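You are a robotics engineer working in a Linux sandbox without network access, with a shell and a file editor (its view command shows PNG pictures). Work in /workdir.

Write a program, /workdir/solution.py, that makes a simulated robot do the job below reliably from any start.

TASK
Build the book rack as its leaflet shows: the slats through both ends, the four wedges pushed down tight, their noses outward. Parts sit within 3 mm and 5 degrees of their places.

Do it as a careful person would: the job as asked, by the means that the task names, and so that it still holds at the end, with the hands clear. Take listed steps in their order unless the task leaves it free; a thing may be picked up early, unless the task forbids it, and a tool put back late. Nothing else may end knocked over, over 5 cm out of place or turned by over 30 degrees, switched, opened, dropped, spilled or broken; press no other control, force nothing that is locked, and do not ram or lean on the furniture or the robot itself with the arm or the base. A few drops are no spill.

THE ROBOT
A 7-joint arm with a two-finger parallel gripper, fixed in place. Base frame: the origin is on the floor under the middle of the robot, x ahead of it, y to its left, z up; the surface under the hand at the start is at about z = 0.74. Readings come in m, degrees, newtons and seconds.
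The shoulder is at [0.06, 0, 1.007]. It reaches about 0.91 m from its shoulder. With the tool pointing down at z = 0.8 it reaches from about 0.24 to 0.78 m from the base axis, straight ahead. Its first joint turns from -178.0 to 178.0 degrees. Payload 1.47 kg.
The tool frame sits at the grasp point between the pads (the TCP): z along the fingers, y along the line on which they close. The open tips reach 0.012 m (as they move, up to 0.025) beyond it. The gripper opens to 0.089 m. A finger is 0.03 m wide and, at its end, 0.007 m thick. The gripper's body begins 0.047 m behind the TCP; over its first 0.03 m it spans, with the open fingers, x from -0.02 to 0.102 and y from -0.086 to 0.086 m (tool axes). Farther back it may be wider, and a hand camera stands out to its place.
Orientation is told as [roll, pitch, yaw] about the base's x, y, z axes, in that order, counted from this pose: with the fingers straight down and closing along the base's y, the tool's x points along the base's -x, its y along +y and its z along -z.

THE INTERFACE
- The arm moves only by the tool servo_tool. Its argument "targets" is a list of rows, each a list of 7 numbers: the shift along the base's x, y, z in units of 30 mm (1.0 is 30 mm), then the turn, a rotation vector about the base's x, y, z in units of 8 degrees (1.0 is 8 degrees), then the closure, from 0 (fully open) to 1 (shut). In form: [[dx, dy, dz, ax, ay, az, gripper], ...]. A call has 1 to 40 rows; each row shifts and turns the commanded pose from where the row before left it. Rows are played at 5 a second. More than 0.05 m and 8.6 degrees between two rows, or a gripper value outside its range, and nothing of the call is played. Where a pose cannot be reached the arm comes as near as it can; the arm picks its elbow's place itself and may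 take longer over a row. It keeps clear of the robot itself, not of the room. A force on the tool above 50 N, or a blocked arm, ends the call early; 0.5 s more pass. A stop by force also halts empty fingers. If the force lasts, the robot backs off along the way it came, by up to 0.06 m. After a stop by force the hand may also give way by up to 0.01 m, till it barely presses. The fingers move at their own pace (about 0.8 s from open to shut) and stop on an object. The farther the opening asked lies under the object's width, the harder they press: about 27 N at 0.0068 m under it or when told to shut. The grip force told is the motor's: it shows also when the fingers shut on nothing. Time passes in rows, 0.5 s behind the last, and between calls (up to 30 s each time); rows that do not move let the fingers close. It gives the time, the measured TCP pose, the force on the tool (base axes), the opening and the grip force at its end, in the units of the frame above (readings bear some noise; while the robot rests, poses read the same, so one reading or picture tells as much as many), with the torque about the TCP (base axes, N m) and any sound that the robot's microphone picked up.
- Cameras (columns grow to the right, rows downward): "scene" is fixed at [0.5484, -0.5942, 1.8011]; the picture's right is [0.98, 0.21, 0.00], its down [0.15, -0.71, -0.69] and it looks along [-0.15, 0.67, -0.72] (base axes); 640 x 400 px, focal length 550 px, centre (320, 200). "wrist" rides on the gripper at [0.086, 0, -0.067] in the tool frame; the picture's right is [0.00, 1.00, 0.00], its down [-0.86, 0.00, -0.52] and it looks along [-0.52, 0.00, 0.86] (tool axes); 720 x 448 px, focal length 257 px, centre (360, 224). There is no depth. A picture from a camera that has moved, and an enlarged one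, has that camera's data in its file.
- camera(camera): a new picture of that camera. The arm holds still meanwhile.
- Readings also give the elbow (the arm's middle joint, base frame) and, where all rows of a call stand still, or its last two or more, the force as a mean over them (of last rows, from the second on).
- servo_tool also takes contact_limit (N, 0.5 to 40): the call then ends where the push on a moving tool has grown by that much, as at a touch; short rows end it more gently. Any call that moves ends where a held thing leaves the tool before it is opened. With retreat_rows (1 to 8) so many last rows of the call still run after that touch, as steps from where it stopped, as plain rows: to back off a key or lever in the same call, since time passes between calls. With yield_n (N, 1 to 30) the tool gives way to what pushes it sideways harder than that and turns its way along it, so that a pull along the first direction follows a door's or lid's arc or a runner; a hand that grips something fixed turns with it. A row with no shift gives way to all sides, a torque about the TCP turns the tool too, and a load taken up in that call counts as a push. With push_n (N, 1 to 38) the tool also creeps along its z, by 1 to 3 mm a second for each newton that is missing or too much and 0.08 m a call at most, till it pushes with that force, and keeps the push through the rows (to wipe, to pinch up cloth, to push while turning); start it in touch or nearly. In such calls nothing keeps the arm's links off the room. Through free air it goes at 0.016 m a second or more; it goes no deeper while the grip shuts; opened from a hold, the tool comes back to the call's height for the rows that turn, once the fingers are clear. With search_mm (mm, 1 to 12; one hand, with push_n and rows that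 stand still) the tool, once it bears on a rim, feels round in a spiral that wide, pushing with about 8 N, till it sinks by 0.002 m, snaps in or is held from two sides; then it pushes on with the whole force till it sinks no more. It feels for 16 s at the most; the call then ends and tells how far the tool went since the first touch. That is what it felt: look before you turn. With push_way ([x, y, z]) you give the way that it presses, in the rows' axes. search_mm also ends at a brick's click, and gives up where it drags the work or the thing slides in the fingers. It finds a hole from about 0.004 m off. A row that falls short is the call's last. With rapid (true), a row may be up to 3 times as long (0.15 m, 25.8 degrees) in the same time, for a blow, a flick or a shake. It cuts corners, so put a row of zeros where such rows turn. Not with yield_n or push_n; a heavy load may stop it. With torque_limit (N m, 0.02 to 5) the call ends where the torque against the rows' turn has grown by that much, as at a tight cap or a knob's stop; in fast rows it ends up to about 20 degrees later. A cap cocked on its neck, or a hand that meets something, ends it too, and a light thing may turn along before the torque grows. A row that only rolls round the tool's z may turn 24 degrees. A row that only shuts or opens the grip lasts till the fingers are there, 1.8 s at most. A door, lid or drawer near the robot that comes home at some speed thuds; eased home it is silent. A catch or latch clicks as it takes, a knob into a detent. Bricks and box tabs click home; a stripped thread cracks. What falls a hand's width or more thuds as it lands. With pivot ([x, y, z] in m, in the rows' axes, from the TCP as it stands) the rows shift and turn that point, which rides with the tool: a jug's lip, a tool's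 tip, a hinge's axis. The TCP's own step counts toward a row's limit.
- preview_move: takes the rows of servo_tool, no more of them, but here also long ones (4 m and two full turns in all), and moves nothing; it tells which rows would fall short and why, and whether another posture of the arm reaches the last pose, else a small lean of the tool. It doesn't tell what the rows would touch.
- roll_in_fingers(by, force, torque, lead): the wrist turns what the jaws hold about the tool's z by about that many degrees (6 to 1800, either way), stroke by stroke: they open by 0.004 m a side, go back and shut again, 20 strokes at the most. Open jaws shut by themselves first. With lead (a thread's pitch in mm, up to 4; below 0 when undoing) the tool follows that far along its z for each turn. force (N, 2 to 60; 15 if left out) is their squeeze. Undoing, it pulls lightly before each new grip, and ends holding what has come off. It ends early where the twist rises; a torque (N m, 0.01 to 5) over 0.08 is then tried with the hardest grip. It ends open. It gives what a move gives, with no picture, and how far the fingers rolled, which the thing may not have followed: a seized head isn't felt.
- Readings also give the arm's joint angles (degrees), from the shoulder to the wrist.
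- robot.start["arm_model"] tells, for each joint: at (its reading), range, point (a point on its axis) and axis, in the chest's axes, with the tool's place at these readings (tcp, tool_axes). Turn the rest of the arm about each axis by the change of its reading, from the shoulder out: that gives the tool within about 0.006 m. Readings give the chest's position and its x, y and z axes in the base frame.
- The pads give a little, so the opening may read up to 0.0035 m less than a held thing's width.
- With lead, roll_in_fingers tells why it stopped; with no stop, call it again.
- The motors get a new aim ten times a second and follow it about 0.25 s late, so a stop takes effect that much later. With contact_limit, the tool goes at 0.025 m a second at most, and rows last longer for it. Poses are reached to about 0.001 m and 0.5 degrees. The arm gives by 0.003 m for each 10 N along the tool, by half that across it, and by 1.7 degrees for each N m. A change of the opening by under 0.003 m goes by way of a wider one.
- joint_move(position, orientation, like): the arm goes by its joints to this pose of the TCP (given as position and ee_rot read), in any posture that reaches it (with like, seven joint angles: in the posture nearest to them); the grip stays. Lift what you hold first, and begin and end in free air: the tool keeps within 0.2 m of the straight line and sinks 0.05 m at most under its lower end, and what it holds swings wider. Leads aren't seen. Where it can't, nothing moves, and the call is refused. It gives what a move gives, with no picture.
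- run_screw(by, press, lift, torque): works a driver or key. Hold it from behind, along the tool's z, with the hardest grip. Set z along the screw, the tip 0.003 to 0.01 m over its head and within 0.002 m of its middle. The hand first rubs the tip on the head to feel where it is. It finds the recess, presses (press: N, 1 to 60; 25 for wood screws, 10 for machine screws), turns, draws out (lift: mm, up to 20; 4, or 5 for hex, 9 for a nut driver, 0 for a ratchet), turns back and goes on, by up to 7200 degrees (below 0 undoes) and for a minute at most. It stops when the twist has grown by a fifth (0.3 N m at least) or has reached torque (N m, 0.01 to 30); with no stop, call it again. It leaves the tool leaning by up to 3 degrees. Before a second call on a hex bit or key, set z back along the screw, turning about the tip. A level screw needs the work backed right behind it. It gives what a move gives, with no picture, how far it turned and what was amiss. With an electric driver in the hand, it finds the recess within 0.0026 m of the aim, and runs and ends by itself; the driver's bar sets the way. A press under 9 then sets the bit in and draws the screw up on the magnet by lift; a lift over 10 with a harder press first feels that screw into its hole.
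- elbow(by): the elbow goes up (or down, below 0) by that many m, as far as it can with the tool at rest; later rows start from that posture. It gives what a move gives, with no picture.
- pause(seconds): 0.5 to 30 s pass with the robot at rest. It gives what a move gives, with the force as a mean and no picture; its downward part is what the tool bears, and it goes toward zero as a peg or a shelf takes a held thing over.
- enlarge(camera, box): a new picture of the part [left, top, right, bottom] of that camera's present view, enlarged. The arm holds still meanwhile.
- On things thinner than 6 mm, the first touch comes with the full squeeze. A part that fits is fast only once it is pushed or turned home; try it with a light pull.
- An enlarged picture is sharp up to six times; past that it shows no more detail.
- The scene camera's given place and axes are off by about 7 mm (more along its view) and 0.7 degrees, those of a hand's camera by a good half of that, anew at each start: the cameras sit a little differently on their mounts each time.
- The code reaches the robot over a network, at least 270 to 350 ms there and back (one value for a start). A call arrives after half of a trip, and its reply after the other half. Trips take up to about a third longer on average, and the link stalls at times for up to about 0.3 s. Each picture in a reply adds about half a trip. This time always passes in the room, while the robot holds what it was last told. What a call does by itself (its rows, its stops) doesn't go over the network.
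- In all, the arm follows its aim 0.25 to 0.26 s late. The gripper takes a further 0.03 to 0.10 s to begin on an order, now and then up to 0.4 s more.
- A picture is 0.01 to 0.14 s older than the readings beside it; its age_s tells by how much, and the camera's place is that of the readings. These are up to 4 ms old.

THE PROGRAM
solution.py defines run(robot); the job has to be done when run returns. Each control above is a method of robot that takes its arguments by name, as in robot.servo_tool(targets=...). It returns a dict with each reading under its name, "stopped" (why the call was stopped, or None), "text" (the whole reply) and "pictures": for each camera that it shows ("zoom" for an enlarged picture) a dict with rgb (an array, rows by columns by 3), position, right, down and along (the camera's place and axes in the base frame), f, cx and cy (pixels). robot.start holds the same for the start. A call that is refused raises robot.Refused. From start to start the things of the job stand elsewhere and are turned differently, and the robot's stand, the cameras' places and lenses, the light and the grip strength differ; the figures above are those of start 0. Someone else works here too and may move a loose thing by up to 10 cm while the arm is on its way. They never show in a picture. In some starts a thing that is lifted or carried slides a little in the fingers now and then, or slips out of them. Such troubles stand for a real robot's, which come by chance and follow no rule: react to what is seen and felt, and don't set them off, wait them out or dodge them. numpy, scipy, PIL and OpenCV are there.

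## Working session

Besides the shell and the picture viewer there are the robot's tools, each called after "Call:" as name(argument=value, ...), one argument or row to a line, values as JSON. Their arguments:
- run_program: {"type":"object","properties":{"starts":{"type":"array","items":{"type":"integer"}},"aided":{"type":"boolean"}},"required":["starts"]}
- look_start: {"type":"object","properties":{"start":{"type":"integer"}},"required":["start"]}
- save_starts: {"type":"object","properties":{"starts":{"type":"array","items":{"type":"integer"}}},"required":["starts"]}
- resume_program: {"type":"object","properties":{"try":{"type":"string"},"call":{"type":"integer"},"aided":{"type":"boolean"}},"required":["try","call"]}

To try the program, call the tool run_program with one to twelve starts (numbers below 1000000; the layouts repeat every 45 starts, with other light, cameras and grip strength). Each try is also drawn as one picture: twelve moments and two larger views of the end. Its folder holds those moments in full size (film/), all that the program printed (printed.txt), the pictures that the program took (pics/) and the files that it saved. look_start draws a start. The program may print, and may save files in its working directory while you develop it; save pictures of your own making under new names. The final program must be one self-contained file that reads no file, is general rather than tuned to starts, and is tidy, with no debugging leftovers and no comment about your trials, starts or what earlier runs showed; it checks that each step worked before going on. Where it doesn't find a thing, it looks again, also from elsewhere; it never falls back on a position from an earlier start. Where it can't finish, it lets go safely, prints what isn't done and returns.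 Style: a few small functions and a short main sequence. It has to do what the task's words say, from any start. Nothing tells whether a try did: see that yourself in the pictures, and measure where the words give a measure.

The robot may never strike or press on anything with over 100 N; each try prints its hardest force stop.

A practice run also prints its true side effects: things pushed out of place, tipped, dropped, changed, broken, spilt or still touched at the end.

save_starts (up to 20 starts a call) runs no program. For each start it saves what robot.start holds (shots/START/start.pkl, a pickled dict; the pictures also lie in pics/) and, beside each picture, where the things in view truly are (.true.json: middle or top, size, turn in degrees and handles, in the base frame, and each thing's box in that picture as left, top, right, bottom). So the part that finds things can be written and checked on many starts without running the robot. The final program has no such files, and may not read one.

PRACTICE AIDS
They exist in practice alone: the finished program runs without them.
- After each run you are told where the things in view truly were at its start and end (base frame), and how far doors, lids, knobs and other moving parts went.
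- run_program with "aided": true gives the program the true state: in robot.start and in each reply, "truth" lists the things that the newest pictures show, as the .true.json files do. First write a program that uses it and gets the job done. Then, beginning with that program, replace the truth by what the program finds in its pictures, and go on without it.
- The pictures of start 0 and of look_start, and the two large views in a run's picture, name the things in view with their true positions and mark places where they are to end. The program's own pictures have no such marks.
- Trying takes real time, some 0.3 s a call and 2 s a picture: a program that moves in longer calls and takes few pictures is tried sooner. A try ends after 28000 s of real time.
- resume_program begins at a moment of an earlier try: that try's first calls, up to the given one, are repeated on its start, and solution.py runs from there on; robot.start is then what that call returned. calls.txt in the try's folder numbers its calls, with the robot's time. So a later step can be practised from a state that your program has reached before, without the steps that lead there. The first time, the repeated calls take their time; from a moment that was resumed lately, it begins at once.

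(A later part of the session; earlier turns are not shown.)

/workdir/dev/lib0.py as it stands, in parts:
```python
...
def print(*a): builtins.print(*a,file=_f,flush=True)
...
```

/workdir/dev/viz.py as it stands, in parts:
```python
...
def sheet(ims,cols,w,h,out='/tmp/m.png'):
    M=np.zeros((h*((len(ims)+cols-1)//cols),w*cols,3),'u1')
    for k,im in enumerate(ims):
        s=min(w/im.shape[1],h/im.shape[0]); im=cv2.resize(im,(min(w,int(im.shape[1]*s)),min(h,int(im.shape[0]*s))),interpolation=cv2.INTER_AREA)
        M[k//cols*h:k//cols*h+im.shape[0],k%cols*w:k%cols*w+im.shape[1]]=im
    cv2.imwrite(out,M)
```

```bash
cd /workdir; ls; ls dev; cat dev/p1_shapes.py
```

```text
dev
mont.py
pics
runs
shots
solution.py
start0
__pycache__
build.py
core.py
lib0.py
meas.py
p1_shapes.py
p2_vision.py
tabcal.pkl
tabcal.py
viz.py
"""Build the wedged book rack in the leaflet's order: end, slats, wedges, end, wedges.

Parts are found by fitting their known shapes to the edges in wrist pictures.
Lengths are in metres, angles in degrees, poses are 4 x 4 matrices in the base frame.
"""
import cv2
import numpy as np
from scipy.optimize import least_squares
from scipy.spatial import ConvexHull, cKDTree
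from scipy.spatial.transform import Rotation

TABLE = 0.74
MM = 0.001


# ---------------------------------------------------------------- poses

def pose(xyz=(0, 0, 0), roll=0, pitch=0, yaw=0):
    frame = np.eye(4)
    frame[:3, :3] = Rotation.from_euler("xyz", [roll, pitch, yaw], degrees=True).as_matrix()
    frame[:3, 3] = xyz
    return frame


def shift(x=0, y=0, z=0):
    return pose((x, y, z))


def twist(six):
    """The small motion given by a shift and a rotation vector."""
    frame = pose(six[:3])
    frame[:3, :3] = Rotation.from_rotvec(six[3:], degrees=True).as_matrix()
    return frame


def untwist(frame):
    return np.r_[frame[:3, 3], Rotation.from_matrix(frame[:3, :3]).as_rotvec(degrees=True)]


def place(frame, points):
    return np.asarray(points) @ frame[:3, :3].T + frame[:3, 3]


def yaw_of(frame):
    return np.degrees(np.arctan2(frame[1, 0], frame[0, 0]))


def wrap(angle):
    return (angle + 180) % 360 - 180


def unit(vectors):
    return vectors / (np.linalg.norm(vectors, axis=-1, keepdims=True) + 1e-12)


inv = np.linalg.inv
norm = np.linalg.norm


# ---------------------------------------------------------------- shapes

SHARP, SMOOTH, OPENING, INLAY = range(4)


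class Solid:
    """A union of convex pieces, each given by its corners."""

    def __init__(self, pieces):
        self.hulls = [ConvexHull(piece) for piece in pieces]
        self.planes = [np.unique(hull.equations.round(7), axis=0) for hull in self.hulls]
        self.corners = np.concatenate(pieces)

    def gap(self, points):
        """About how far each point is from the solid; negative inside."""
        return np.min([(points @ p[:, :3].T + p[:, 3]).max(1) for p in self.planes], axis=0)

    def hides(self, eye, points):
        hidden = np.zeros(len(points), bool)
        for p in self.planes:
            rate = (points - eye) @ p[:, :3].T
            cross = -(p[:, :3] @ eye + p[:, 3]) / np.where(rate == 0, 1e-12, rate)
            enter = np.where(rate < 0, cross, 0).max(1)
            hidden |= enter < np.where(rate >= 0, cross, 1).min(1).clip(max=1)
        return hidden

    def grid(self, step, margin=0.0):
        low, high = self.corners.min(0) - margin, self.corners.max(0) + margin
        axes = [np.linspace(a + MM, b - MM, int((b - a) / step) + 2) for a, b in zip(low, high)]
        return np.stack(np.meshgrid(*axes), -1).reshape(-1, 3)


class Shape(Solid):
    """A solid with its colours and with points along its edges and markings."""

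    def __init__(self, pieces, colours, spacing, marks=(), keep=lambda points: True):
        super().__init__(pieces)
        self.colours = colours
        rows = np.concatenate([edge_points(*edge, spacing) for edge in self.hull_edges()])
        points, _, first, second, _ = rows[:, :15].reshape(-1, 5, 3).transpose(1, 0, 2)
        bare = [self.gap(points + 3e-4 * a - 1e-4 * unit(b - a * (a * b).sum(1)[:, None])) > 1e-4
                for a, b in ((first, second), (second, first))]
        rows = np.concatenate([rows[bare[0] & bare[1] & keep(points)]]
                              + [edge_points(*edge, spacing) for mark in marks for edge in mark])
        self.kind = rows[:, 15]
        self.points, self.along, self.first, self.second, self.inward = (
            rows[:, :15].reshape(-1, 5, 3).transpose(1, 0, 2))
        cloud = self.grid(0.008)
        self.cloud = cloud[(self.gap(cloud) < 0) & keep(cloud)]

    def hull_edges(self):
        for hull in self.hulls:
            normals = hull.equations[:, :3]
            for i, neighbours in enumerate(hull.neighbors):
                for k, j in enumerate(neighbours):
                    bend = normals[i] @ normals[j]
                    if i < j and bend < 0.9999:
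                        a, b = hull.points[np.delete(hull.simplices[i], k)]
                        yield (a, b, normals[i], normals[j], -normals[i] - normals[j],
                               SHARP if bend < 0.7 else SMOOTH)


def edge_points(a, b, first, second, inward, kind, spacing):
    count = max(1, round(norm(b - a) / spacing))
    points = a + np.outer((np.arange(count) + 0.5) / count, b - a)
    return np.c_[points, np.tile(np.r_[unit(b - a), first, second, unit(inward), kind], (count, 1))]


def mark(outline, axis, level, kind):
    """The edges of a convex outline drawn on the face at that level of that axis."""
    corners = np.insert(outline[ConvexHull(outline).vertices], axis, level, axis=1)
    normal = np.eye(3)[axis] * np.sign(level)
    return [(a, b, normal, normal, corners.mean(0) - (a + b) / 2, kind)
            for a, b in zip(corners, np.roll(corners, 1, axis=0))]


def prism(outline, axis, low, high):
    return np.concatenate([np.insert(np.asarray(outline, float), axis, level, axis=1) for level in (low, high)])


def rectangle(a, b):
    return np.array([[u, v] for u in a for v in b], float)


def arc(centre, radius, angles):
    angles = np.radians(angles)
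    return np.asarray(centre) + radius * np.c_[np.cos(angles), np.sin(angles)]


END_HALF = 9 * MM           # half the thickness of an end
END_TOP = 124 * MM
MORTISE_Y, MORTISE_Z = 33 * MM, 45 * MM
SHOULDER, SLAT_TIP, SLAT_HALF = 80 * MM, 135 * MM, 6 * MM
HOLE_OUTER = 112.3 * MM     # the wall of a slat's hole on which the wedge bears
WEDGE_LENGTH = 64 * MM
WEDGE_PROUD = 35 * MM       # how far a tight wedge stands out of its tenon, or out of the holder

WALNUT, CREAM, BOARD, GREEN = [(0.47, 0.06)], [(0.28, 0.11)], [(0.14, -0.15)], [(0.0, 0.0)]
ORANGE = [(0.6, 0.26), (0.75, 0.36), (0.9, 0.46)]


def end_shape():
    """Origin on the table under the middle; x through the plate, z up."""
    hub = np.array([0, 60])
    outlines = [rectangle((-67.5, 67.5), (8, 58)), arc(hub, 61.5, np.arange(-10, 191, 20))]
    outlines += [arc(arc(hub, 50, [a])[0], 15, a + np.arange(-60, 61, 24)) for a in range(20, 161, 20)]
    pieces = [prism(outline * MM, 0, -END_HALF, END_HALF) for outline in outlines]
    foot = np.array([(-45, 0), (45, 0), (45, 6), (12, 16), (-12, 16), (-45, 6)]) * MM
    pieces += [prism(foot, 1, side * 48 * MM, side * 66 * MM) for side in (-1, 1)]
    marks = []
    for face in (-1, 1):
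        for a in range(20, 161, 20):
            petal = np.r_[arc(arc(hub, 12, [a])[0], 1.2, [a - 97, a + 97]),
                          arc(arc(hub, 49.5, [a])[0], 6.1, a + np.linspace(-97, 97, 7))]
            marks.append(mark(petal * MM, 0, face * (END_HALF + 0.2 * MM), INLAY))
        for side in (-1, 1):
            mortise = rectangle((-15.2, 15.2), (-6.15, 6.15)) * MM + (side * MORTISE_Y, MORTISE_Z)
            marks.append(mark(mortise, 0, face * END_HALF, OPENING))
    return Shape(pieces, WALNUT, 4 * MM, marks)


def slat_shape():
    """Origin in the middle; x along the slat, z through its thickness."""
    pieces = [prism(rectangle((-SHOULDER, SHOULDER), (-0.021, 0.021)), 2, -SLAT_HALF, SLAT_HALF)]
    marks = []
    for side in (-1, 1):
        pieces.append(np.r_[prism(rectangle((-15, 15), (-6, 6)) * MM, 0, side * 0.07, side * 0.125),
                            prism(rectangle((-10, 10), (-3, 3)) * MM, 0, side * 0.13, side * SLAT_TIP)])
        hole = rectangle((side * 0.096, side * HOLE_OUTER), (-6.5 * MM, 6.5 * MM))
        marks += [mark(hole, 2, face * SLAT_HALF, OPENING) for face in (-1, 1)]
    return Shape(pieces, ORANGE, 3 * MM, marks)


def wedge_shape(shown=1.0):
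    """Origin at the top of the flat back; x towards the nose, z up. Only so much of its length shows."""
    shank = np.array([(0, 0), (16.3, 0), (16.3, -17), (11.3, -64), (0, -64)]) * MM
    nose = arc((16.3, -8.2), 8.2, np.linspace(-90, 90, 10)) * MM
    return Shape([prism(outline, 1, -6 * MM, 6 * MM) for outline in (shank, nose)], CREAM, 1.5 * MM,
                 keep=lambda points: points[:, 2] > -shown)


def fingertip(opening):
    """How far the fingers reach beyond the TCP."""
    return 0.025 - 2.75 * (opening - 0.02) ** 2


def finger_shape(opening):
    """The two fingertips, in the tool frame."""
    tip, pieces = fingertip(opening), []
    for side in (-1, 1):
        face = side * opening / 2
        pieces.append(prism(rectangle((-0.015, 0.015), (tip - 0.04, tip)), 1, face + side * 2 * MM, face + side * 7 * MM))
        pieces.append(prism(rectangle((-0.015, 0.015), (tip - 0.04, tip - 2 * MM)), 1, face, face + side * 3 * MM))
    return Shape(pieces, None, 1.5 * MM, keep=lambda points: points[:, 2] > tip - np.where(points[:, 0] > 0, 0.014, 0.03))


def hand_solid(opening, camera=True):
    """Fingers, links, body and camera, in the tool frame."""
    tip, face = fingertip(opening), opening / 2
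    pieces = [prism(rectangle((-0.021, 0.104 if camera else 0.035), (-0.045, 0.045)), 2, -0.047, -0.1),
              prism(rectangle((-0.075, 0.05), (-0.05, 0.05)), 2, -0.085, -0.3)]
    for side in (-1, 1):
        finger = np.array([(face, tip), (face + 0.008, tip), (face + 0.012, tip - 0.017),
                           (face + 0.012, tip - 0.05), (face, tip - 0.05)])
        links = np.array([(face + 0.002, tip - 0.039), (face + 0.017, tip - 0.039), (face + 0.047, -0.037),
                          (face + 0.047, -0.08), (0.005, -0.08), (face / 2, -0.044)])
        pieces += [prism(finger * (side, 1), 0, -0.0155, 0.0155), prism(links * (side, 1), 0, -0.02, 0.02)]
    return Solid(pieces)


END, SLAT, WEDGE, WEDGE_HEAD = end_shape(), slat_shape(), wedge_shape(), wedge_shape(0.031)
```

```bash
cd /workdir; cat dev/p2_vision.py; cat dev/lib0.py; cat dev/viz.py; cat dev/build.py; cat solution.py
```

```text
# ---------------------------------------------------------------- vision

def log_colour(rgb):
    return np.log(rgb.astype(np.float32) + 6)


def chroma(colour):
    return np.stack([colour[..., 0] - colour[..., 1], colour[..., 1] - colour[..., 2]], -1)


def table_tint(rgb):
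    """The chroma of the green table top; all colours are told relative to it."""
    tints = chroma(log_colour(cv2.blur(rgb, (5, 5)))).reshape(-1, 2)
    return np.median(tints[(tints[:, 0] < -0.1) & (tints[:, 1] > 0)], axis=0)


def camera_pose(picture):
    frame = pose(picture["position"])
    frame[:3, :3] = Rotation.from_matrix(np.c_[picture["right"], picture["down"], picture["along"]]).as_matrix()
    return frame


class Lens:
    """What is learnt about a camera: the error of its told pose, and its colour cast."""

    def __init__(self, tint):
        self.error, self.tint = np.eye(4), tint


class View:
    """A picture, with the (solid, pose) pairs that are known to stand in the way."""

    def __init__(self, picture, lens, tool=None, blockers=()):
        self.lens, self.tool, self.blockers = lens, tool, list(blockers)
        self.told = camera_pose(picture)
        self.rgb, self.f = picture["rgb"], picture["f"]
        self.centre = np.array([picture["cx"], picture["cy"]]) - 0.5

    @property
    def camera(self):
        return self.told @ self.lens.error

    def project(self, points):
        local = place(inv(self.camera), points)
        return self.f * local[..., :2] / local[..., 2:].clip(0.01) + self.centre

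    def shows(self, points, border=4):
        pixels = self.project(points)
        shown = ((pixels > border) & (pixels < np.array(self.rgb.shape[1::-1]) - border)).all(1)
        for solid, frame in self.blockers:
            shown &= ~solid.hides(place(inv(frame), self.camera[:3, 3]), place(inv(frame), points))
        return shown

    def likeness(self, colour, colours):
        """From 0 to 1: how well each colour agrees with one of those; with None, how dark it is."""
        if colours is None:
            return 1 / (1 + np.exp(5 * (colour.mean(-1) - 4.1)))
        tint = chroma(colour) - self.lens.tint
        return np.max([np.exp(-((tint - c) ** 2).sum(-1) / (2 * 0.11 ** 2)) for c in colours], axis=0)


class Profiles:
    """The edge strength along short lines across each edge point of a shape that a view shows."""
    HALF = 12

    def __init__(self, shape, frame, view, reach, blockers):
        eye = place(inv(frame), view.camera[:3, 3])
        sight = unit(eye - shape.points)
        facing = np.array([(sight * normal).sum(1) for normal in (shape.first, shape.second)])
        rim = (facing.max(0) > 0) & (facing.min(0) <= 0.02)
        inner = (facing.min(0) > 0.15) & (shape.kind != SMOOTH) & (shape.colours is not None)
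        chosen = np.flatnonzero((rim & (shape.kind <= SMOOTH)) | inner)
        chosen = chosen[~shape.hides(eye, shape.points[chosen] + 0.6 * MM * sight[chosen])]
        chosen = chosen[view.shows(place(frame, shape.points[chosen]))]
        for solid, other in blockers:
            local = inv(other) @ frame
            chosen = chosen[~solid.hides(place(local, eye), place(local, shape.points[chosen] + MM * sight[chosen]))]
        self.view, self.points = view, shape.points[chosen]
        self.pixels = view.project(place(frame, self.points))
        along, inward = (view.project(place(frame, self.points + 1e-4 * way[chosen])) - self.pixels
                         for way in (shape.along, shape.inward))
        self.normal = unit(along)[:, ::-1] * (1, -1)
        self.normal *= np.where((self.normal * inward).sum(1) > 0, -1, 1)[:, None]
        self.scale = view.f / max(place(inv(view.camera) @ frame, shape.cloud.mean(0))[2], 0.07)
        self.step = max(0.6, reach * self.scale / self.HALF)
        self.rim, self.kind = rim[chosen], shape.kind[chosen]
        self.strength = self.measure(shape) if len(chosen) else np.zeros((0, 2 * self.HALF + 1))

    def measure(self, shape):
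        image = cv2.GaussianBlur(self.view.rgb.astype(np.float32), (0, 0), 0.6 * self.step)
        out = self.normal[:, None] * (np.arange(-self.HALF - 2, self.HALF + 3) * self.step)[:, None]
        side = self.normal[:, None, ::-1] * (1, -1) * max(1.5, self.step)
        colour = np.mean([cv2.remap(image, np.float32(self.pixels[:, None] + out + k * side), None,
                                    cv2.INTER_LINEAR, borderMode=cv2.BORDER_REPLICATE) for k in (-1, 0, 1)], axis=0)
        logs = log_colour(colour)
        change = (colour[:, 3:-1] - colour[:, 1:-3]) / (6 + (colour[:, 4:] + colour[:, :-4]) / 2)
        light = change.mean(-1)
        strength = np.hypot(light, 2 * norm(change - light[..., None], axis=-1))
        like = self.view.likeness(logs, shape.colours)
        inside, outside = like[:, :-4], like[:, 4:]
        weight = np.where(self.rim[:, None], 0.1 + np.sqrt(inside) * (1 - 0.8 * outside),
                          0.1 + 0.6 * np.sqrt(np.maximum(inside, outside)))
        strength *= np.where(self.kind[:, None] == INLAY, light < 0, weight)
        return strength / (strength + 0.1)

    def offsets(self, frame):
        """Where the points lie on their lines, in steps, with the shape at that pose."""
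        return ((self.view.project(place(frame, self.points)) - self.pixels) * self.normal).sum(1) / self.step

    def peaks(self, near, width):
        """The strongest edge near those offsets, and how strong it is."""
        s = self.strength
        steps = np.arange(1 - self.HALF, self.HALF)
        summit = (s[:, 1:-1] >= s[:, :-2]) & (s[:, 1:-1] >= s[:, 2:])
        value = s[:, 1:-1] * summit * np.exp(-0.5 * ((steps - near[:, None]) / width) ** 2)
        rows, best = np.arange(len(s)), value.argmax(1)
        a, b, c = (1 / (1 - s[rows, best + k]) for k in range(3))
        return steps[best] + np.clip((a - c) / (2 * (a - 2 * b + c) - 1e-9), -0.5, 0.5), value[rows, best]


class Fit:
    """The pose, near a guess, at which a shape's edges best agree with some views.

    spread tells how far the guess may be off: in mm along, and in degrees about, the axes of `about`.
    score is the mean strength of the edges where the shape then has them.
    """

    def __init__(self, shape, guess, views, spread, about=None, blockers=()):
        self.shape, self.guess = shape, guess
        self.about = guess if about is None else about
        self.spread = np.array(spread) * [MM, MM, MM, 1, 1, 1]
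        self.off, self.score, self.lines = np.zeros(6), 0.0, []
        radius = norm(place(inv(self.about) @ guess, shape.cloud), axis=1).mean()
        reach = 2.5 * max(self.spread[:3].max(), np.radians(self.spread[3:].max()) * radius)
        share, random = 1.0, np.random.default_rng(0)
        for _ in range(6):
            self.lines = [Profiles(shape, self.pose, view, reach * share, blockers) for view in views]
            self.lines = [line for line in self.lines if len(line.points) >= 8]
            if not self.lines:
                return
            self.improve(share, random)
            share = max(share / 2.2, 0.8 * MM / reach)
        self.edges = [line.peaks(line.offsets(self.pose), 1.2 + 0.25 * MM * line.scale / line.step)
                      for line in self.lines]
        self.score = np.concatenate([value for _, value in self.edges]).mean()

    @property
    def pose(self):
        return self.posed(self.off)

    def posed(self, off):
        return self.about @ twist(off * self.spread) @ inv(self.about) @ self.guess

    def improve(self, share, random):
        """A random search over the profiles, then weighted least squares on the nearest edges."""
        slope = np.concatenate([np.array([line.offsets(self.posed(self.off + 0.01 * axis)) * 100
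                                          for axis in np.eye(6)]).T for line in self.lines])
        strength = np.pad(np.concatenate([line.strength for line in self.lines]), ((0, 0), (1, 1)))
        rows, step = np.arange(len(slope))[:, None], np.zeros(6)
        for size in share * np.array([1.0, 0.6, 0.35, 0.2]):
            trials = np.r_[[step], step + size * random.standard_normal((500, 6))]
            columns = np.rint(slope @ trials.T + Profiles.HALF + 1).astype(int).clip(0, 2 * Profiles.HALF + 2)
            step = trials[np.argmax(strength[rows, columns].mean(0) - 0.002 * ((self.off + trials) ** 2).sum(1))]
        splits = np.cumsum([len(line.points) for line in self.lines])[:-1]
        for width in (2.0, 1.5, 1.5):
            near = slope @ step
            found, value = np.concatenate([line.peaks(part, width) for line, part
                                           in zip(self.lines, np.split(near, splits))], axis=1)
            weighted = slope.T * 0.3 * value ** 2 / (1 + (found - near) ** 2)
            step = np.linalg.solve(weighted @ slope + np.eye(6), weighted @ found - self.off)
        self.off = self.off + step


def calibrate(lens, fixed, moving):
    """Find the camera's error from single-view fits: of things whose true pose is known, given as
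    (fit, pose), and of one thing seen from several sides. Returns that thing's pose."""
    def misses(fit, frame, noise):
        line, (found, value) = fit.lines[0], fit.edges[0]
        return (line.offsets(frame) - found) * line.step / line.scale / noise * value * 4 / norm(value)

    def residuals(x):
        lens.error = twist(x[:6] * scale)
        parts = [misses(fit, frame, 0.15 * MM) for fit, frame in fixed]
        parts += [misses(fit, first @ twist(x[6:] * scale), 0.3 * MM) for fit in moving]
        return np.concatenate(parts + [x[:6] / [5, 5, 8, 0.5, 0.5, 0.5], x[6:] / 20])

    scale = np.array([MM, MM, MM, 1, 1, 1])
    first = moving[0].pose if moving else np.eye(4)
    x = least_squares(residuals, np.r_[untwist(lens.error) / scale, np.zeros(6)], loss="soft_l1", f_scale=0.5).x
    lens.error = twist(x[:6] * scale)
    return first @ twist(x[6:] * scale)
import numpy as np, pickle, os
from scipy.spatial.transform import Rotation as Rot
_f=open('log.txt','w')
import builtins
def print(*a): builtins.print(*a,file=_f,flush=True)
R0=np.diag([-1.,1,-1])
def rot(rpy): return Rot.from_euler('xyz',rpy,degrees=True).as_matrix()@R0
def Rz(a): return Rot.from_euler('z',a,degrees=True).as_matrix()
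def ori(yaw,pitch=0,roll=0): return rot([roll,pitch,yaw])
CAMP=np.array([0.086,0,-0.067])
class Arm:
    def __init__(s,robot):
        s.robot=robot; s.r=robot.start; s.g=0.0; s.log=[]; s.verbose=True
        s.p=np.array(s.r['position']); s.yaw,s.pitch,s.roll=s.r['ee_rot'][::-1]
        az=np.degrees(np.arctan2(s.p[1],s.p[0]-0.06))
        want=az-180-s.r['joint angles'][6]
        s.yaw+=360*round((want-s.yaw)/360)
    def go(s,p=None,yaw=None,pitch=None,roll=None,g=None,step=0.045,turn=8.0,hold=0,**kw):
        p=s.p if p is None else np.array(p,float)
        a0=np.array([s.roll,s.pitch,s.yaw]); a1=np.array([s.roll if roll is None else roll,s.pitch if pitch is None else pitch,s.yaw if yaw is None else yaw])
        if g is not None: s.g=g
        n=int(max(1,np.ceil(np.linalg.norm(p-s.p)/step),np.ceil(np.linalg.norm(a1-a0)/turn)))
        rows=[]
        for i in range(n):
            d=Rot.from_matrix(rot(a0+(a1-a0)*(i+1)/n)@rot(a0+(a1-a0)*i/n).T).as_rotvec(degrees=True)
            rows.append([*((p-s.p)/n/0.03),*(d/8),s.g])
        rows+=[[0]*6+[s.g]]*hold
        for k in range(0,len(rows),40):
            s.r=s.robot.servo_tool(targets=[[float(x) for x in r] for r in rows[k:k+40]],**kw)
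            if s.r['stopped'] or 'out of reach' in s.r['text']: s.r['stopped']=s.r['stopped'] or 'short'; break
        s.p=p; s.roll,s.pitch,s.yaw=a1
        e=Rot.from_matrix(rot(s.r['ee_rot'])@rot(a1).T).as_rotvec(degrees=True)
        if s.verbose: print('go',np.round(p,4),np.round(a1,1),'err mm',np.round((np.array(s.r['position'])-p)*1e3,1),'deg',np.round(e,2),'F',s.r['wrist_force'],'w',s.r['width'],s.r['gripper_force'],'q',s.r['joint angles'],s.r['stopped'],list(s.r.get('pictures',{})))
        if s.r['stopped']:
            print(s.r['text'])
            s.p=np.array(s.r['position']); s.roll,s.pitch=s.r['ee_rot'][:2]; s.yaw+= (s.r['ee_rot'][2]-s.yaw+180)%360-180
        return s.r
    def settle(s,p,tol=0.0004,n=4):
        for i in range(n):
            e=np.array(p)-s.r['position']
            if np.abs(e).max()<tol: break
            s.go(s.p+e*0.8)
    def view(s,target,dist,yaw,down,pitch=0,**kw):
        """camera at dist from target, looking along heading yaw, `down` degrees below the horizontal"""
        d=Rz(yaw)@np.array([np.cos(np.radians(down)),0,-np.sin(np.radians(down))])
        return s.go(np.array(target)-dist*d-ori(yaw,pitch)@CAMP,yaw,pitch,0,**kw)
    def shot(s,cam='wrist',tag=''):
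        r=s.robot.camera(camera=cam); p=r['pictures'][cam]; s.last=p
        s.log.append(dict(p,tag=tag,cam=cam,tcp=s.r['position'],rot=s.r['ee_rot'],width=s.r['width'],truth=r.get('truth'))); return p
    def zoom(s,point,z,cam='wrist',tag='',base=None):
        p=base or s.last; d=np.array(point)-p['position']; w=d@p['along']
        u=d@p['right']/w*p['f']+p['cx']; v=d@p['down']/w*p['f']+p['cy']
        H,W=p['rgb'].shape[:2]; hw,hh=W/2/z,H/2/z
        u=np.clip(u,hw,W-hw); v=np.clip(v,hh,H-hh)
        r=s.robot.enlarge(camera=cam,box=[int(round(x)) for x in (u-hw,v-hh,u+hw,v+hh)]); q=r['pictures']['zoom']
        s.log.append(dict(q,tag=tag,cam=cam,tcp=s.r['position'],rot=s.r['ee_rot'],width=s.r['width'],truth=r.get('truth'))); return q
    def save(s,name='log.pkl'): pickle.dump(s.log,open(name,'wb'))
import numpy as np,cv2
def overlay(fit,k=0,zoom=1,crop=False,label=''):
    if not fit.lines: return np.zeros((100,100,3),'u1')
    l=fit.lines[k]; im=cv2.resize(np.ascontiguousarray(l.view.rgb[...,::-1]),None,fx=zoom,fy=zoom,interpolation=cv2.INTER_CUBIC)
    px=(l.view.project(l.points@fit.pose[:3,:3].T+fit.pose[:3,3])+0.5)*zoom-0.5
    for p,v in zip(px,fit.edges[k][1]):
        cv2.circle(im,tuple((p*16).round().astype(int).tolist()),18,(0,255,0) if v>0.3 else (0,0,255),-1,cv2.LINE_AA,4)
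    if crop:
        a=np.maximum(px.min(0)-30,0).astype(int); b=(px.max(0)+30).astype(int); im=im[a[1]:b[1],a[0]:b[0]].copy()
    cv2.putText(im,'%s %.2f'%(label,fit.score),(3,14),0,0.5,(0,255,255),1)
    return im
def sheet(ims,cols,w,h,out='/tmp/m.png'):
    M=np.zeros((h*((len(ims)+cols-1)//cols),w*cols,3),'u1')
    for k,im in enumerate(ims):
        s=min(w/im.shape[1],h/im.shape[0]); im=cv2.resize(im,(min(w,int(im.shape[1]*s)),min(h,int(im.shape[0]*s))),interpolation=cv2.INTER_AREA)
        M[k//cols*h:k//cols*h+im.shape[0],k%cols*w:k%cols*w+im.shape[1]]=im
    cv2.imwrite(out,M)
import glob
src=''.join(open(f).read() for f in sorted(glob.glob('/workdir/dev/p[0-9]_*.py')))
open('/workdir/dev/core.py','w').write(src)
import sys,os
sys.path.insert(0,'/workdir/dev')
from lib0 import *
def run(robot):
    a=Arm(robot)
    T=robot.start['truth']
    e=min([t for t in T if t['name']=='rack end'],key=lambda t:np.hypot(t['centre'][0]-0.36,t['centre'][1]-0.36)); c=np.array(e['centre'])
    az=np.degrees(np.arctan2(c[1],c[0]-0.06))
    a.go([a.p[0],a.p[1],1.05])
    def visit(c,dist,yaw,down,pitch,roll,z,tag):
        d=Rz(yaw)@np.array([np.cos(np.radians(down)),0,-np.sin(np.radians(down))])
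        t=np.array(c)-dist*d-ori(yaw,pitch,roll)@CAMP
        a.go([a.p[0],a.p[1],max(a.p[2],0.93)])
        a.go([t[0],t[1],max(t[2],0.93)],yaw,pitch,roll)
        a.go(t,hold=2); a.shot(tag=tag); a.zoom(c,z,tag=tag)
    for dy,dist,down,pitch,roll in [(-40,0.24,40,-12,0),(-40,0.3,85,35,0),(-90,0.24,50,0,0),(-90,0.28,70,10,25),(-135,0.26,45,-15,0),(-180,0.24,80,30,0),(-180,0.36,60,0,0),(-225,0.24,50,0,0),(-270,0.28,70,10,-25),(-270,0.24,40,-15,0),(-315,0.24,70,20,0)]:
        visit(c,dist,az+dy,down,pitch,roll,dist*11,'end')
    a.go([0.4,0.36,0.93],az-270,15,0)
    for g in (0,0.3,0.53,0.86):
        a.go(g=g,hold=4); a.shot(tag='fing'); a.zoom(a.p+ori(a.yaw,15)[:,2]*0.0,2.5 if g<0.4 else 4,tag='fing')
    a.save()
```

View /workdir/start0/pics/000_scene.png

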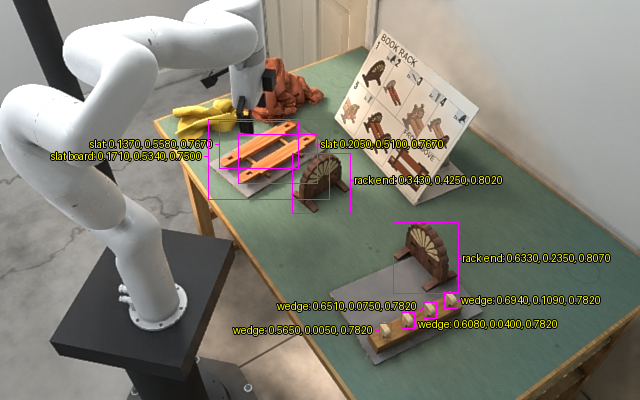

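```bash
cd /workdir; cat start0/pics/000_scene.true.json 2>/dev/null | head -c 3000; ls start0/pics shots/0 shots/0/pics runs runs/010_start11; cat dev/tabcal.py; cat mont.py; python3 - <<'E'
import pickle,numpy as np
L=pickle.load(open('/workdir/runs/009_start0/log.pkl','rb'))
for p in L: print(p['tag'],p['cam'],p['rgb'].shape,p['f'],p['tcp'],p['rot'])
print(L[0]['truth'])
E
```

```text
runs:
002_start1
003_start0
004_start11
005_start1
006_start1
007_start11
008_start1
009_start0
009_start12
009_start13
009_start14
009_start17
009_start6
010_start11
010_start12
010_start17

runs/010_start11:
calls.txt
film
film.png
log.pkl
log.txt
pics
printed.txt
solution.py

shots/0:
pics
start.pkl

shots/0/pics:
000_scene.json
000_scene.png
000_scene.true.json
000_wrist.json
000_wrist.png
000_wrist.true.json

start0/pics:
000_scene.json
000_scene.png
000_wrist.json
000_wrist.png
import pickle,numpy as np,cv2,sys
from scipy.spatial.transform import Rotation as Rot
from scipy.optimize import least_squares
def camRT(p,x):
    R=np.array([p['right'],p['down'],p['along']]).T
    U,_,Vt=np.linalg.svd(R); R=U@Vt
    return R@Rot.from_rotvec(x[3:6]).as_matrix(), p['position']+R@x[:3]
def proj(p,x,P):
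    R,t=camRT(p,x); c=(P-t)@R
    n=c[...,:2]/c[...,2:]
    if len(x)>7: n=n*(1+x[7]+x[8]*(n**2).sum(-1,keepdims=True))
    return n*p['f']+[p['cx'],p['cy']], c[...,2]
def back(p,x,uv,z):
    R,t=camRT(p,x); n=(uv-[p['cx'],p['cy']])/p['f']
    if len(x)>7:
        m=n.copy()
        for _ in range(4): m=n/(1+x[7]+x[8]*(m**2).sum(-1,keepdims=True))
        n=m
    d=np.c_[n,np.ones(len(n))]@R.T
    return t+d*((z-t[2])/d[:,2])[:,None]
def rect(p,x,c,half=0.3,res=0.0005):
    g=np.arange(-half,half,res); X,Y=np.meshgrid(c[0]+g,c[1]+g)
    uv,w=proj(p,x,np.stack([X,Y,np.full_like(X,0.74+x[6])],-1))
    uv=(uv-0.5).astype('f4'); uv[w<0.02]=-100
    im=cv2.remap(p['rgb'],uv[...,0],uv[...,1],cv2.INTER_CUBIC).astype('f4')
    m=(im[...,1]>im[...,0]*1.15)&(im[...,1]>im[...,2]*1.03)&(w/p['f']<0.0012)&(im[...,1]>40)
    m=cv2.erode(m.astype('u1'),np.ones((15,15)))
    L=np.log(im.mean(-1).clip(1)); 
    return (cv2.GaussianBlur(L,(0,0),1.2)-cv2.GaussianBlur(L,(0,0),4)),m,X,Y
def calib(log,c,verbose=True,full=True):
    x=np.zeros(9 if full else 7)
    for it,S in enumerate([38,8,3]):
        rs=[rect(p,x,c) for p in log]; M=[]; h=30
        for i in range(len(log)):
            for j in range(i+1,len(log)):
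                if np.allclose(log[i]['position'],log[j]['position'],atol=2e-3): continue
                a,ma,X,Y=rs[i]; b,mb,_,_=rs[j]; both=ma&mb
                for r in range(70,len(a)-70,45):
                    for q in range(70,len(a)-70,45):
                        if not both[r-h:r+h+1,q-h:q+h+1].all(): continue
                        s=cv2.matchTemplate(b[r-h-S:r+h+S+1,q-h-S:q+h+S+1],a[r-h:r+h+1,q-h:q+h+1],cv2.TM_CCOEFF_NORMED)
                        k=np.unravel_index(s.argmax(),s.shape)
                        if s[k]<0.55 or min(k)==0 or max(k)==2*S: continue
                        dy=k[0]-S+0.5*(s[k[0]-1,k[1]]-s[k[0]+1,k[1]])/(s[k[0]-1,k[1]]-2*s[k]+s[k[0]+1,k[1]])
                        dx=k[1]-S+0.5*(s[k[0],k[1]-1]-s[k[0],k[1]+1])/(s[k[0],k[1]-1]-2*s[k]+s[k[0],k[1]+1])
                        P=np.array([X[r,q],Y[r,q],0.74+x[6]])
                        M.append([i,j,*proj(log[i],x,P)[0],*proj(log[j],x,P+[dx*5e-4,dy*5e-4,0])[0]])
        M=np.array(M)
        def res(x):
            A=np.zeros((len(M),3));B=A.copy()
            for i,p in enumerate(log):
                k=M[:,0]==i; A[k]=back(p,x,M[k,2:4],0.74+x[6])
                k=M[:,1]==i; B[k]=back(p,x,M[k,4:6],0.74+x[6])
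            return ((A-B)[:,:2]*1e3).ravel()
        s=least_squares(res,x,loss='cauchy',f_scale=[1.5,0.3,0.2][it],x_scale=1e-3); x=s.x
        r=s.fun.reshape(-1,2)
        if verbose: print(len(M),'t mm',np.round(x[:3]*1e3,2),'rot deg',np.round(np.degrees(x[3:6]),3),'dz',np.round(x[6]*1e3,2),x[7:].round(4),'med',np.median(np.abs(r),0).round(3))
    if verbose:
        for i in range(len(log)):
            rr=np.r_[r[M[:,0]==i],-r[M[:,1]==i]]
            if len(rr): print(i,len(rr),np.median(rr,0).round(2),end=' | ')
        print()
    return x
if __name__=='__main__':
    log=pickle.load(open(sys.argv[1],'rb'))
    calib(log,[0.4,0.445]); x=calib(log,[0.4,0.445],full=False); print(list(x))
import sys
from PIL import Image
def mont(files,out,cols=2,scale=1.0):
    ims=[Image.open(f).convert('RGB') for f in files]
    if scale!=1: ims=[i.resize((int(i.width*scale),int(i.height*scale)),Image.LANCZOS) for i in ims]
    w=max(i.width for i in ims);h=max(i.height for i in ims)
    rows=(len(ims)+cols-1)//cols
    M=Image.new('RGB',(w*cols,h*rows))
    for k,i in enumerate(ims): M.paste(i,((k%cols)*w,(k//cols)*h))
    M.save(out)
if __name__=='__main__':
    mont(sys.argv[4:],sys.argv[1],int(sys.argv[2]),float(sys.argv[3]))
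survey wrist (448, 720, 3) 257.4 [0.5164, 0.1205, 1.0902] [-0.2, 22.0, -135.2]
survey wrist (448, 720, 3) 257.4 [0.3108, 0.31, 1.0867] [-0.1, 22.1, -135.0]
survey wrist (448, 720, 3) 257.4 [0.1169, 0.5154, 1.0902] [-0.1, 22.1, -135.1]
[{'name': 'rack end', 'centre': [0.343, 0.425, 0.802], 'size': [0.09, 0.135, 0.124], 'yaw': 143.0, 'tilt': 0, 'foot_top_z': [0.74, 0.864]}, {'name': 'rack end', 'centre': [0.633, 0.235, 0.807], 'size': [0.09, 0.135, 0.124], 'yaw': 41.0, 'tilt': 5, 'foot_top_z': [0.74, 0.874]}, {'name': 'slat', 'centre': [0.137, 0.558, 0.767], 'size': [0.27, 0.042, 0.012], 'yaw': 55.0, 'tilt': 0, 'foot_top_z': [0.761, 0.773]}, {'name': 'slat', 'centre': [0.205, 0.51, 0.767], 'size': [0.27, 0.042, 0.012], 'yaw': 55.0, 'tilt': 0, 'foot_top_z': [0.761, 0.773]}, {'name': 'wedge', 'centre': [0.565, 0.005, 0.782], 'size': [0.025, 0.012, 0.064], 'yaw': -51.0, 'tilt': 1, 'foot_top_z': [0.75, 0.814]}, {'name': 'wedge', 'centre': [0.608, 0.04, 0.782], 'size': [0.025, 0.012, 0.064], 'yaw': -51.0, 'tilt': 1, 'foot_top_z': [0.75, 0.814]}, {'name': 'wedge', 'centre': [0.651, 0.075, 0.782], 'size': [0.025, 0.012, 0.064], 'yaw': -51.0, 'tilt': 1, 'foot_top_z': [0.75, 0.814]}, {'name': 'wedge', 'centre': [0.694, 0.109, 0.782], 'size': [0.025, 0.012, 0.064], 'yaw': -51.0, 'tilt': 1, 'foot_top_z': [0.75, 0.814]}, {'name': 'wedge board', 'centre': [0.601, 0.121, 0.759], 'size': [0.2, 0.28, 0.039], 'yaw': -51.0, 'tilt': 0, 'foot_top_z': [0.74, 0.779]}]
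```

```bash
cd /workdir; rm -f /tmp/m.png; python3 - <<'E'
import pickle,numpy as np,sys
sys.path.insert(0,'dev')
from viz import *
L=pickle.load(open('/workdir/runs/009_start0/log.pkl','rb'))
sheet([p['rgb'][...,::-1].copy() for p in L[:6]],2,720,448)
E
```

```text
(no output)
```

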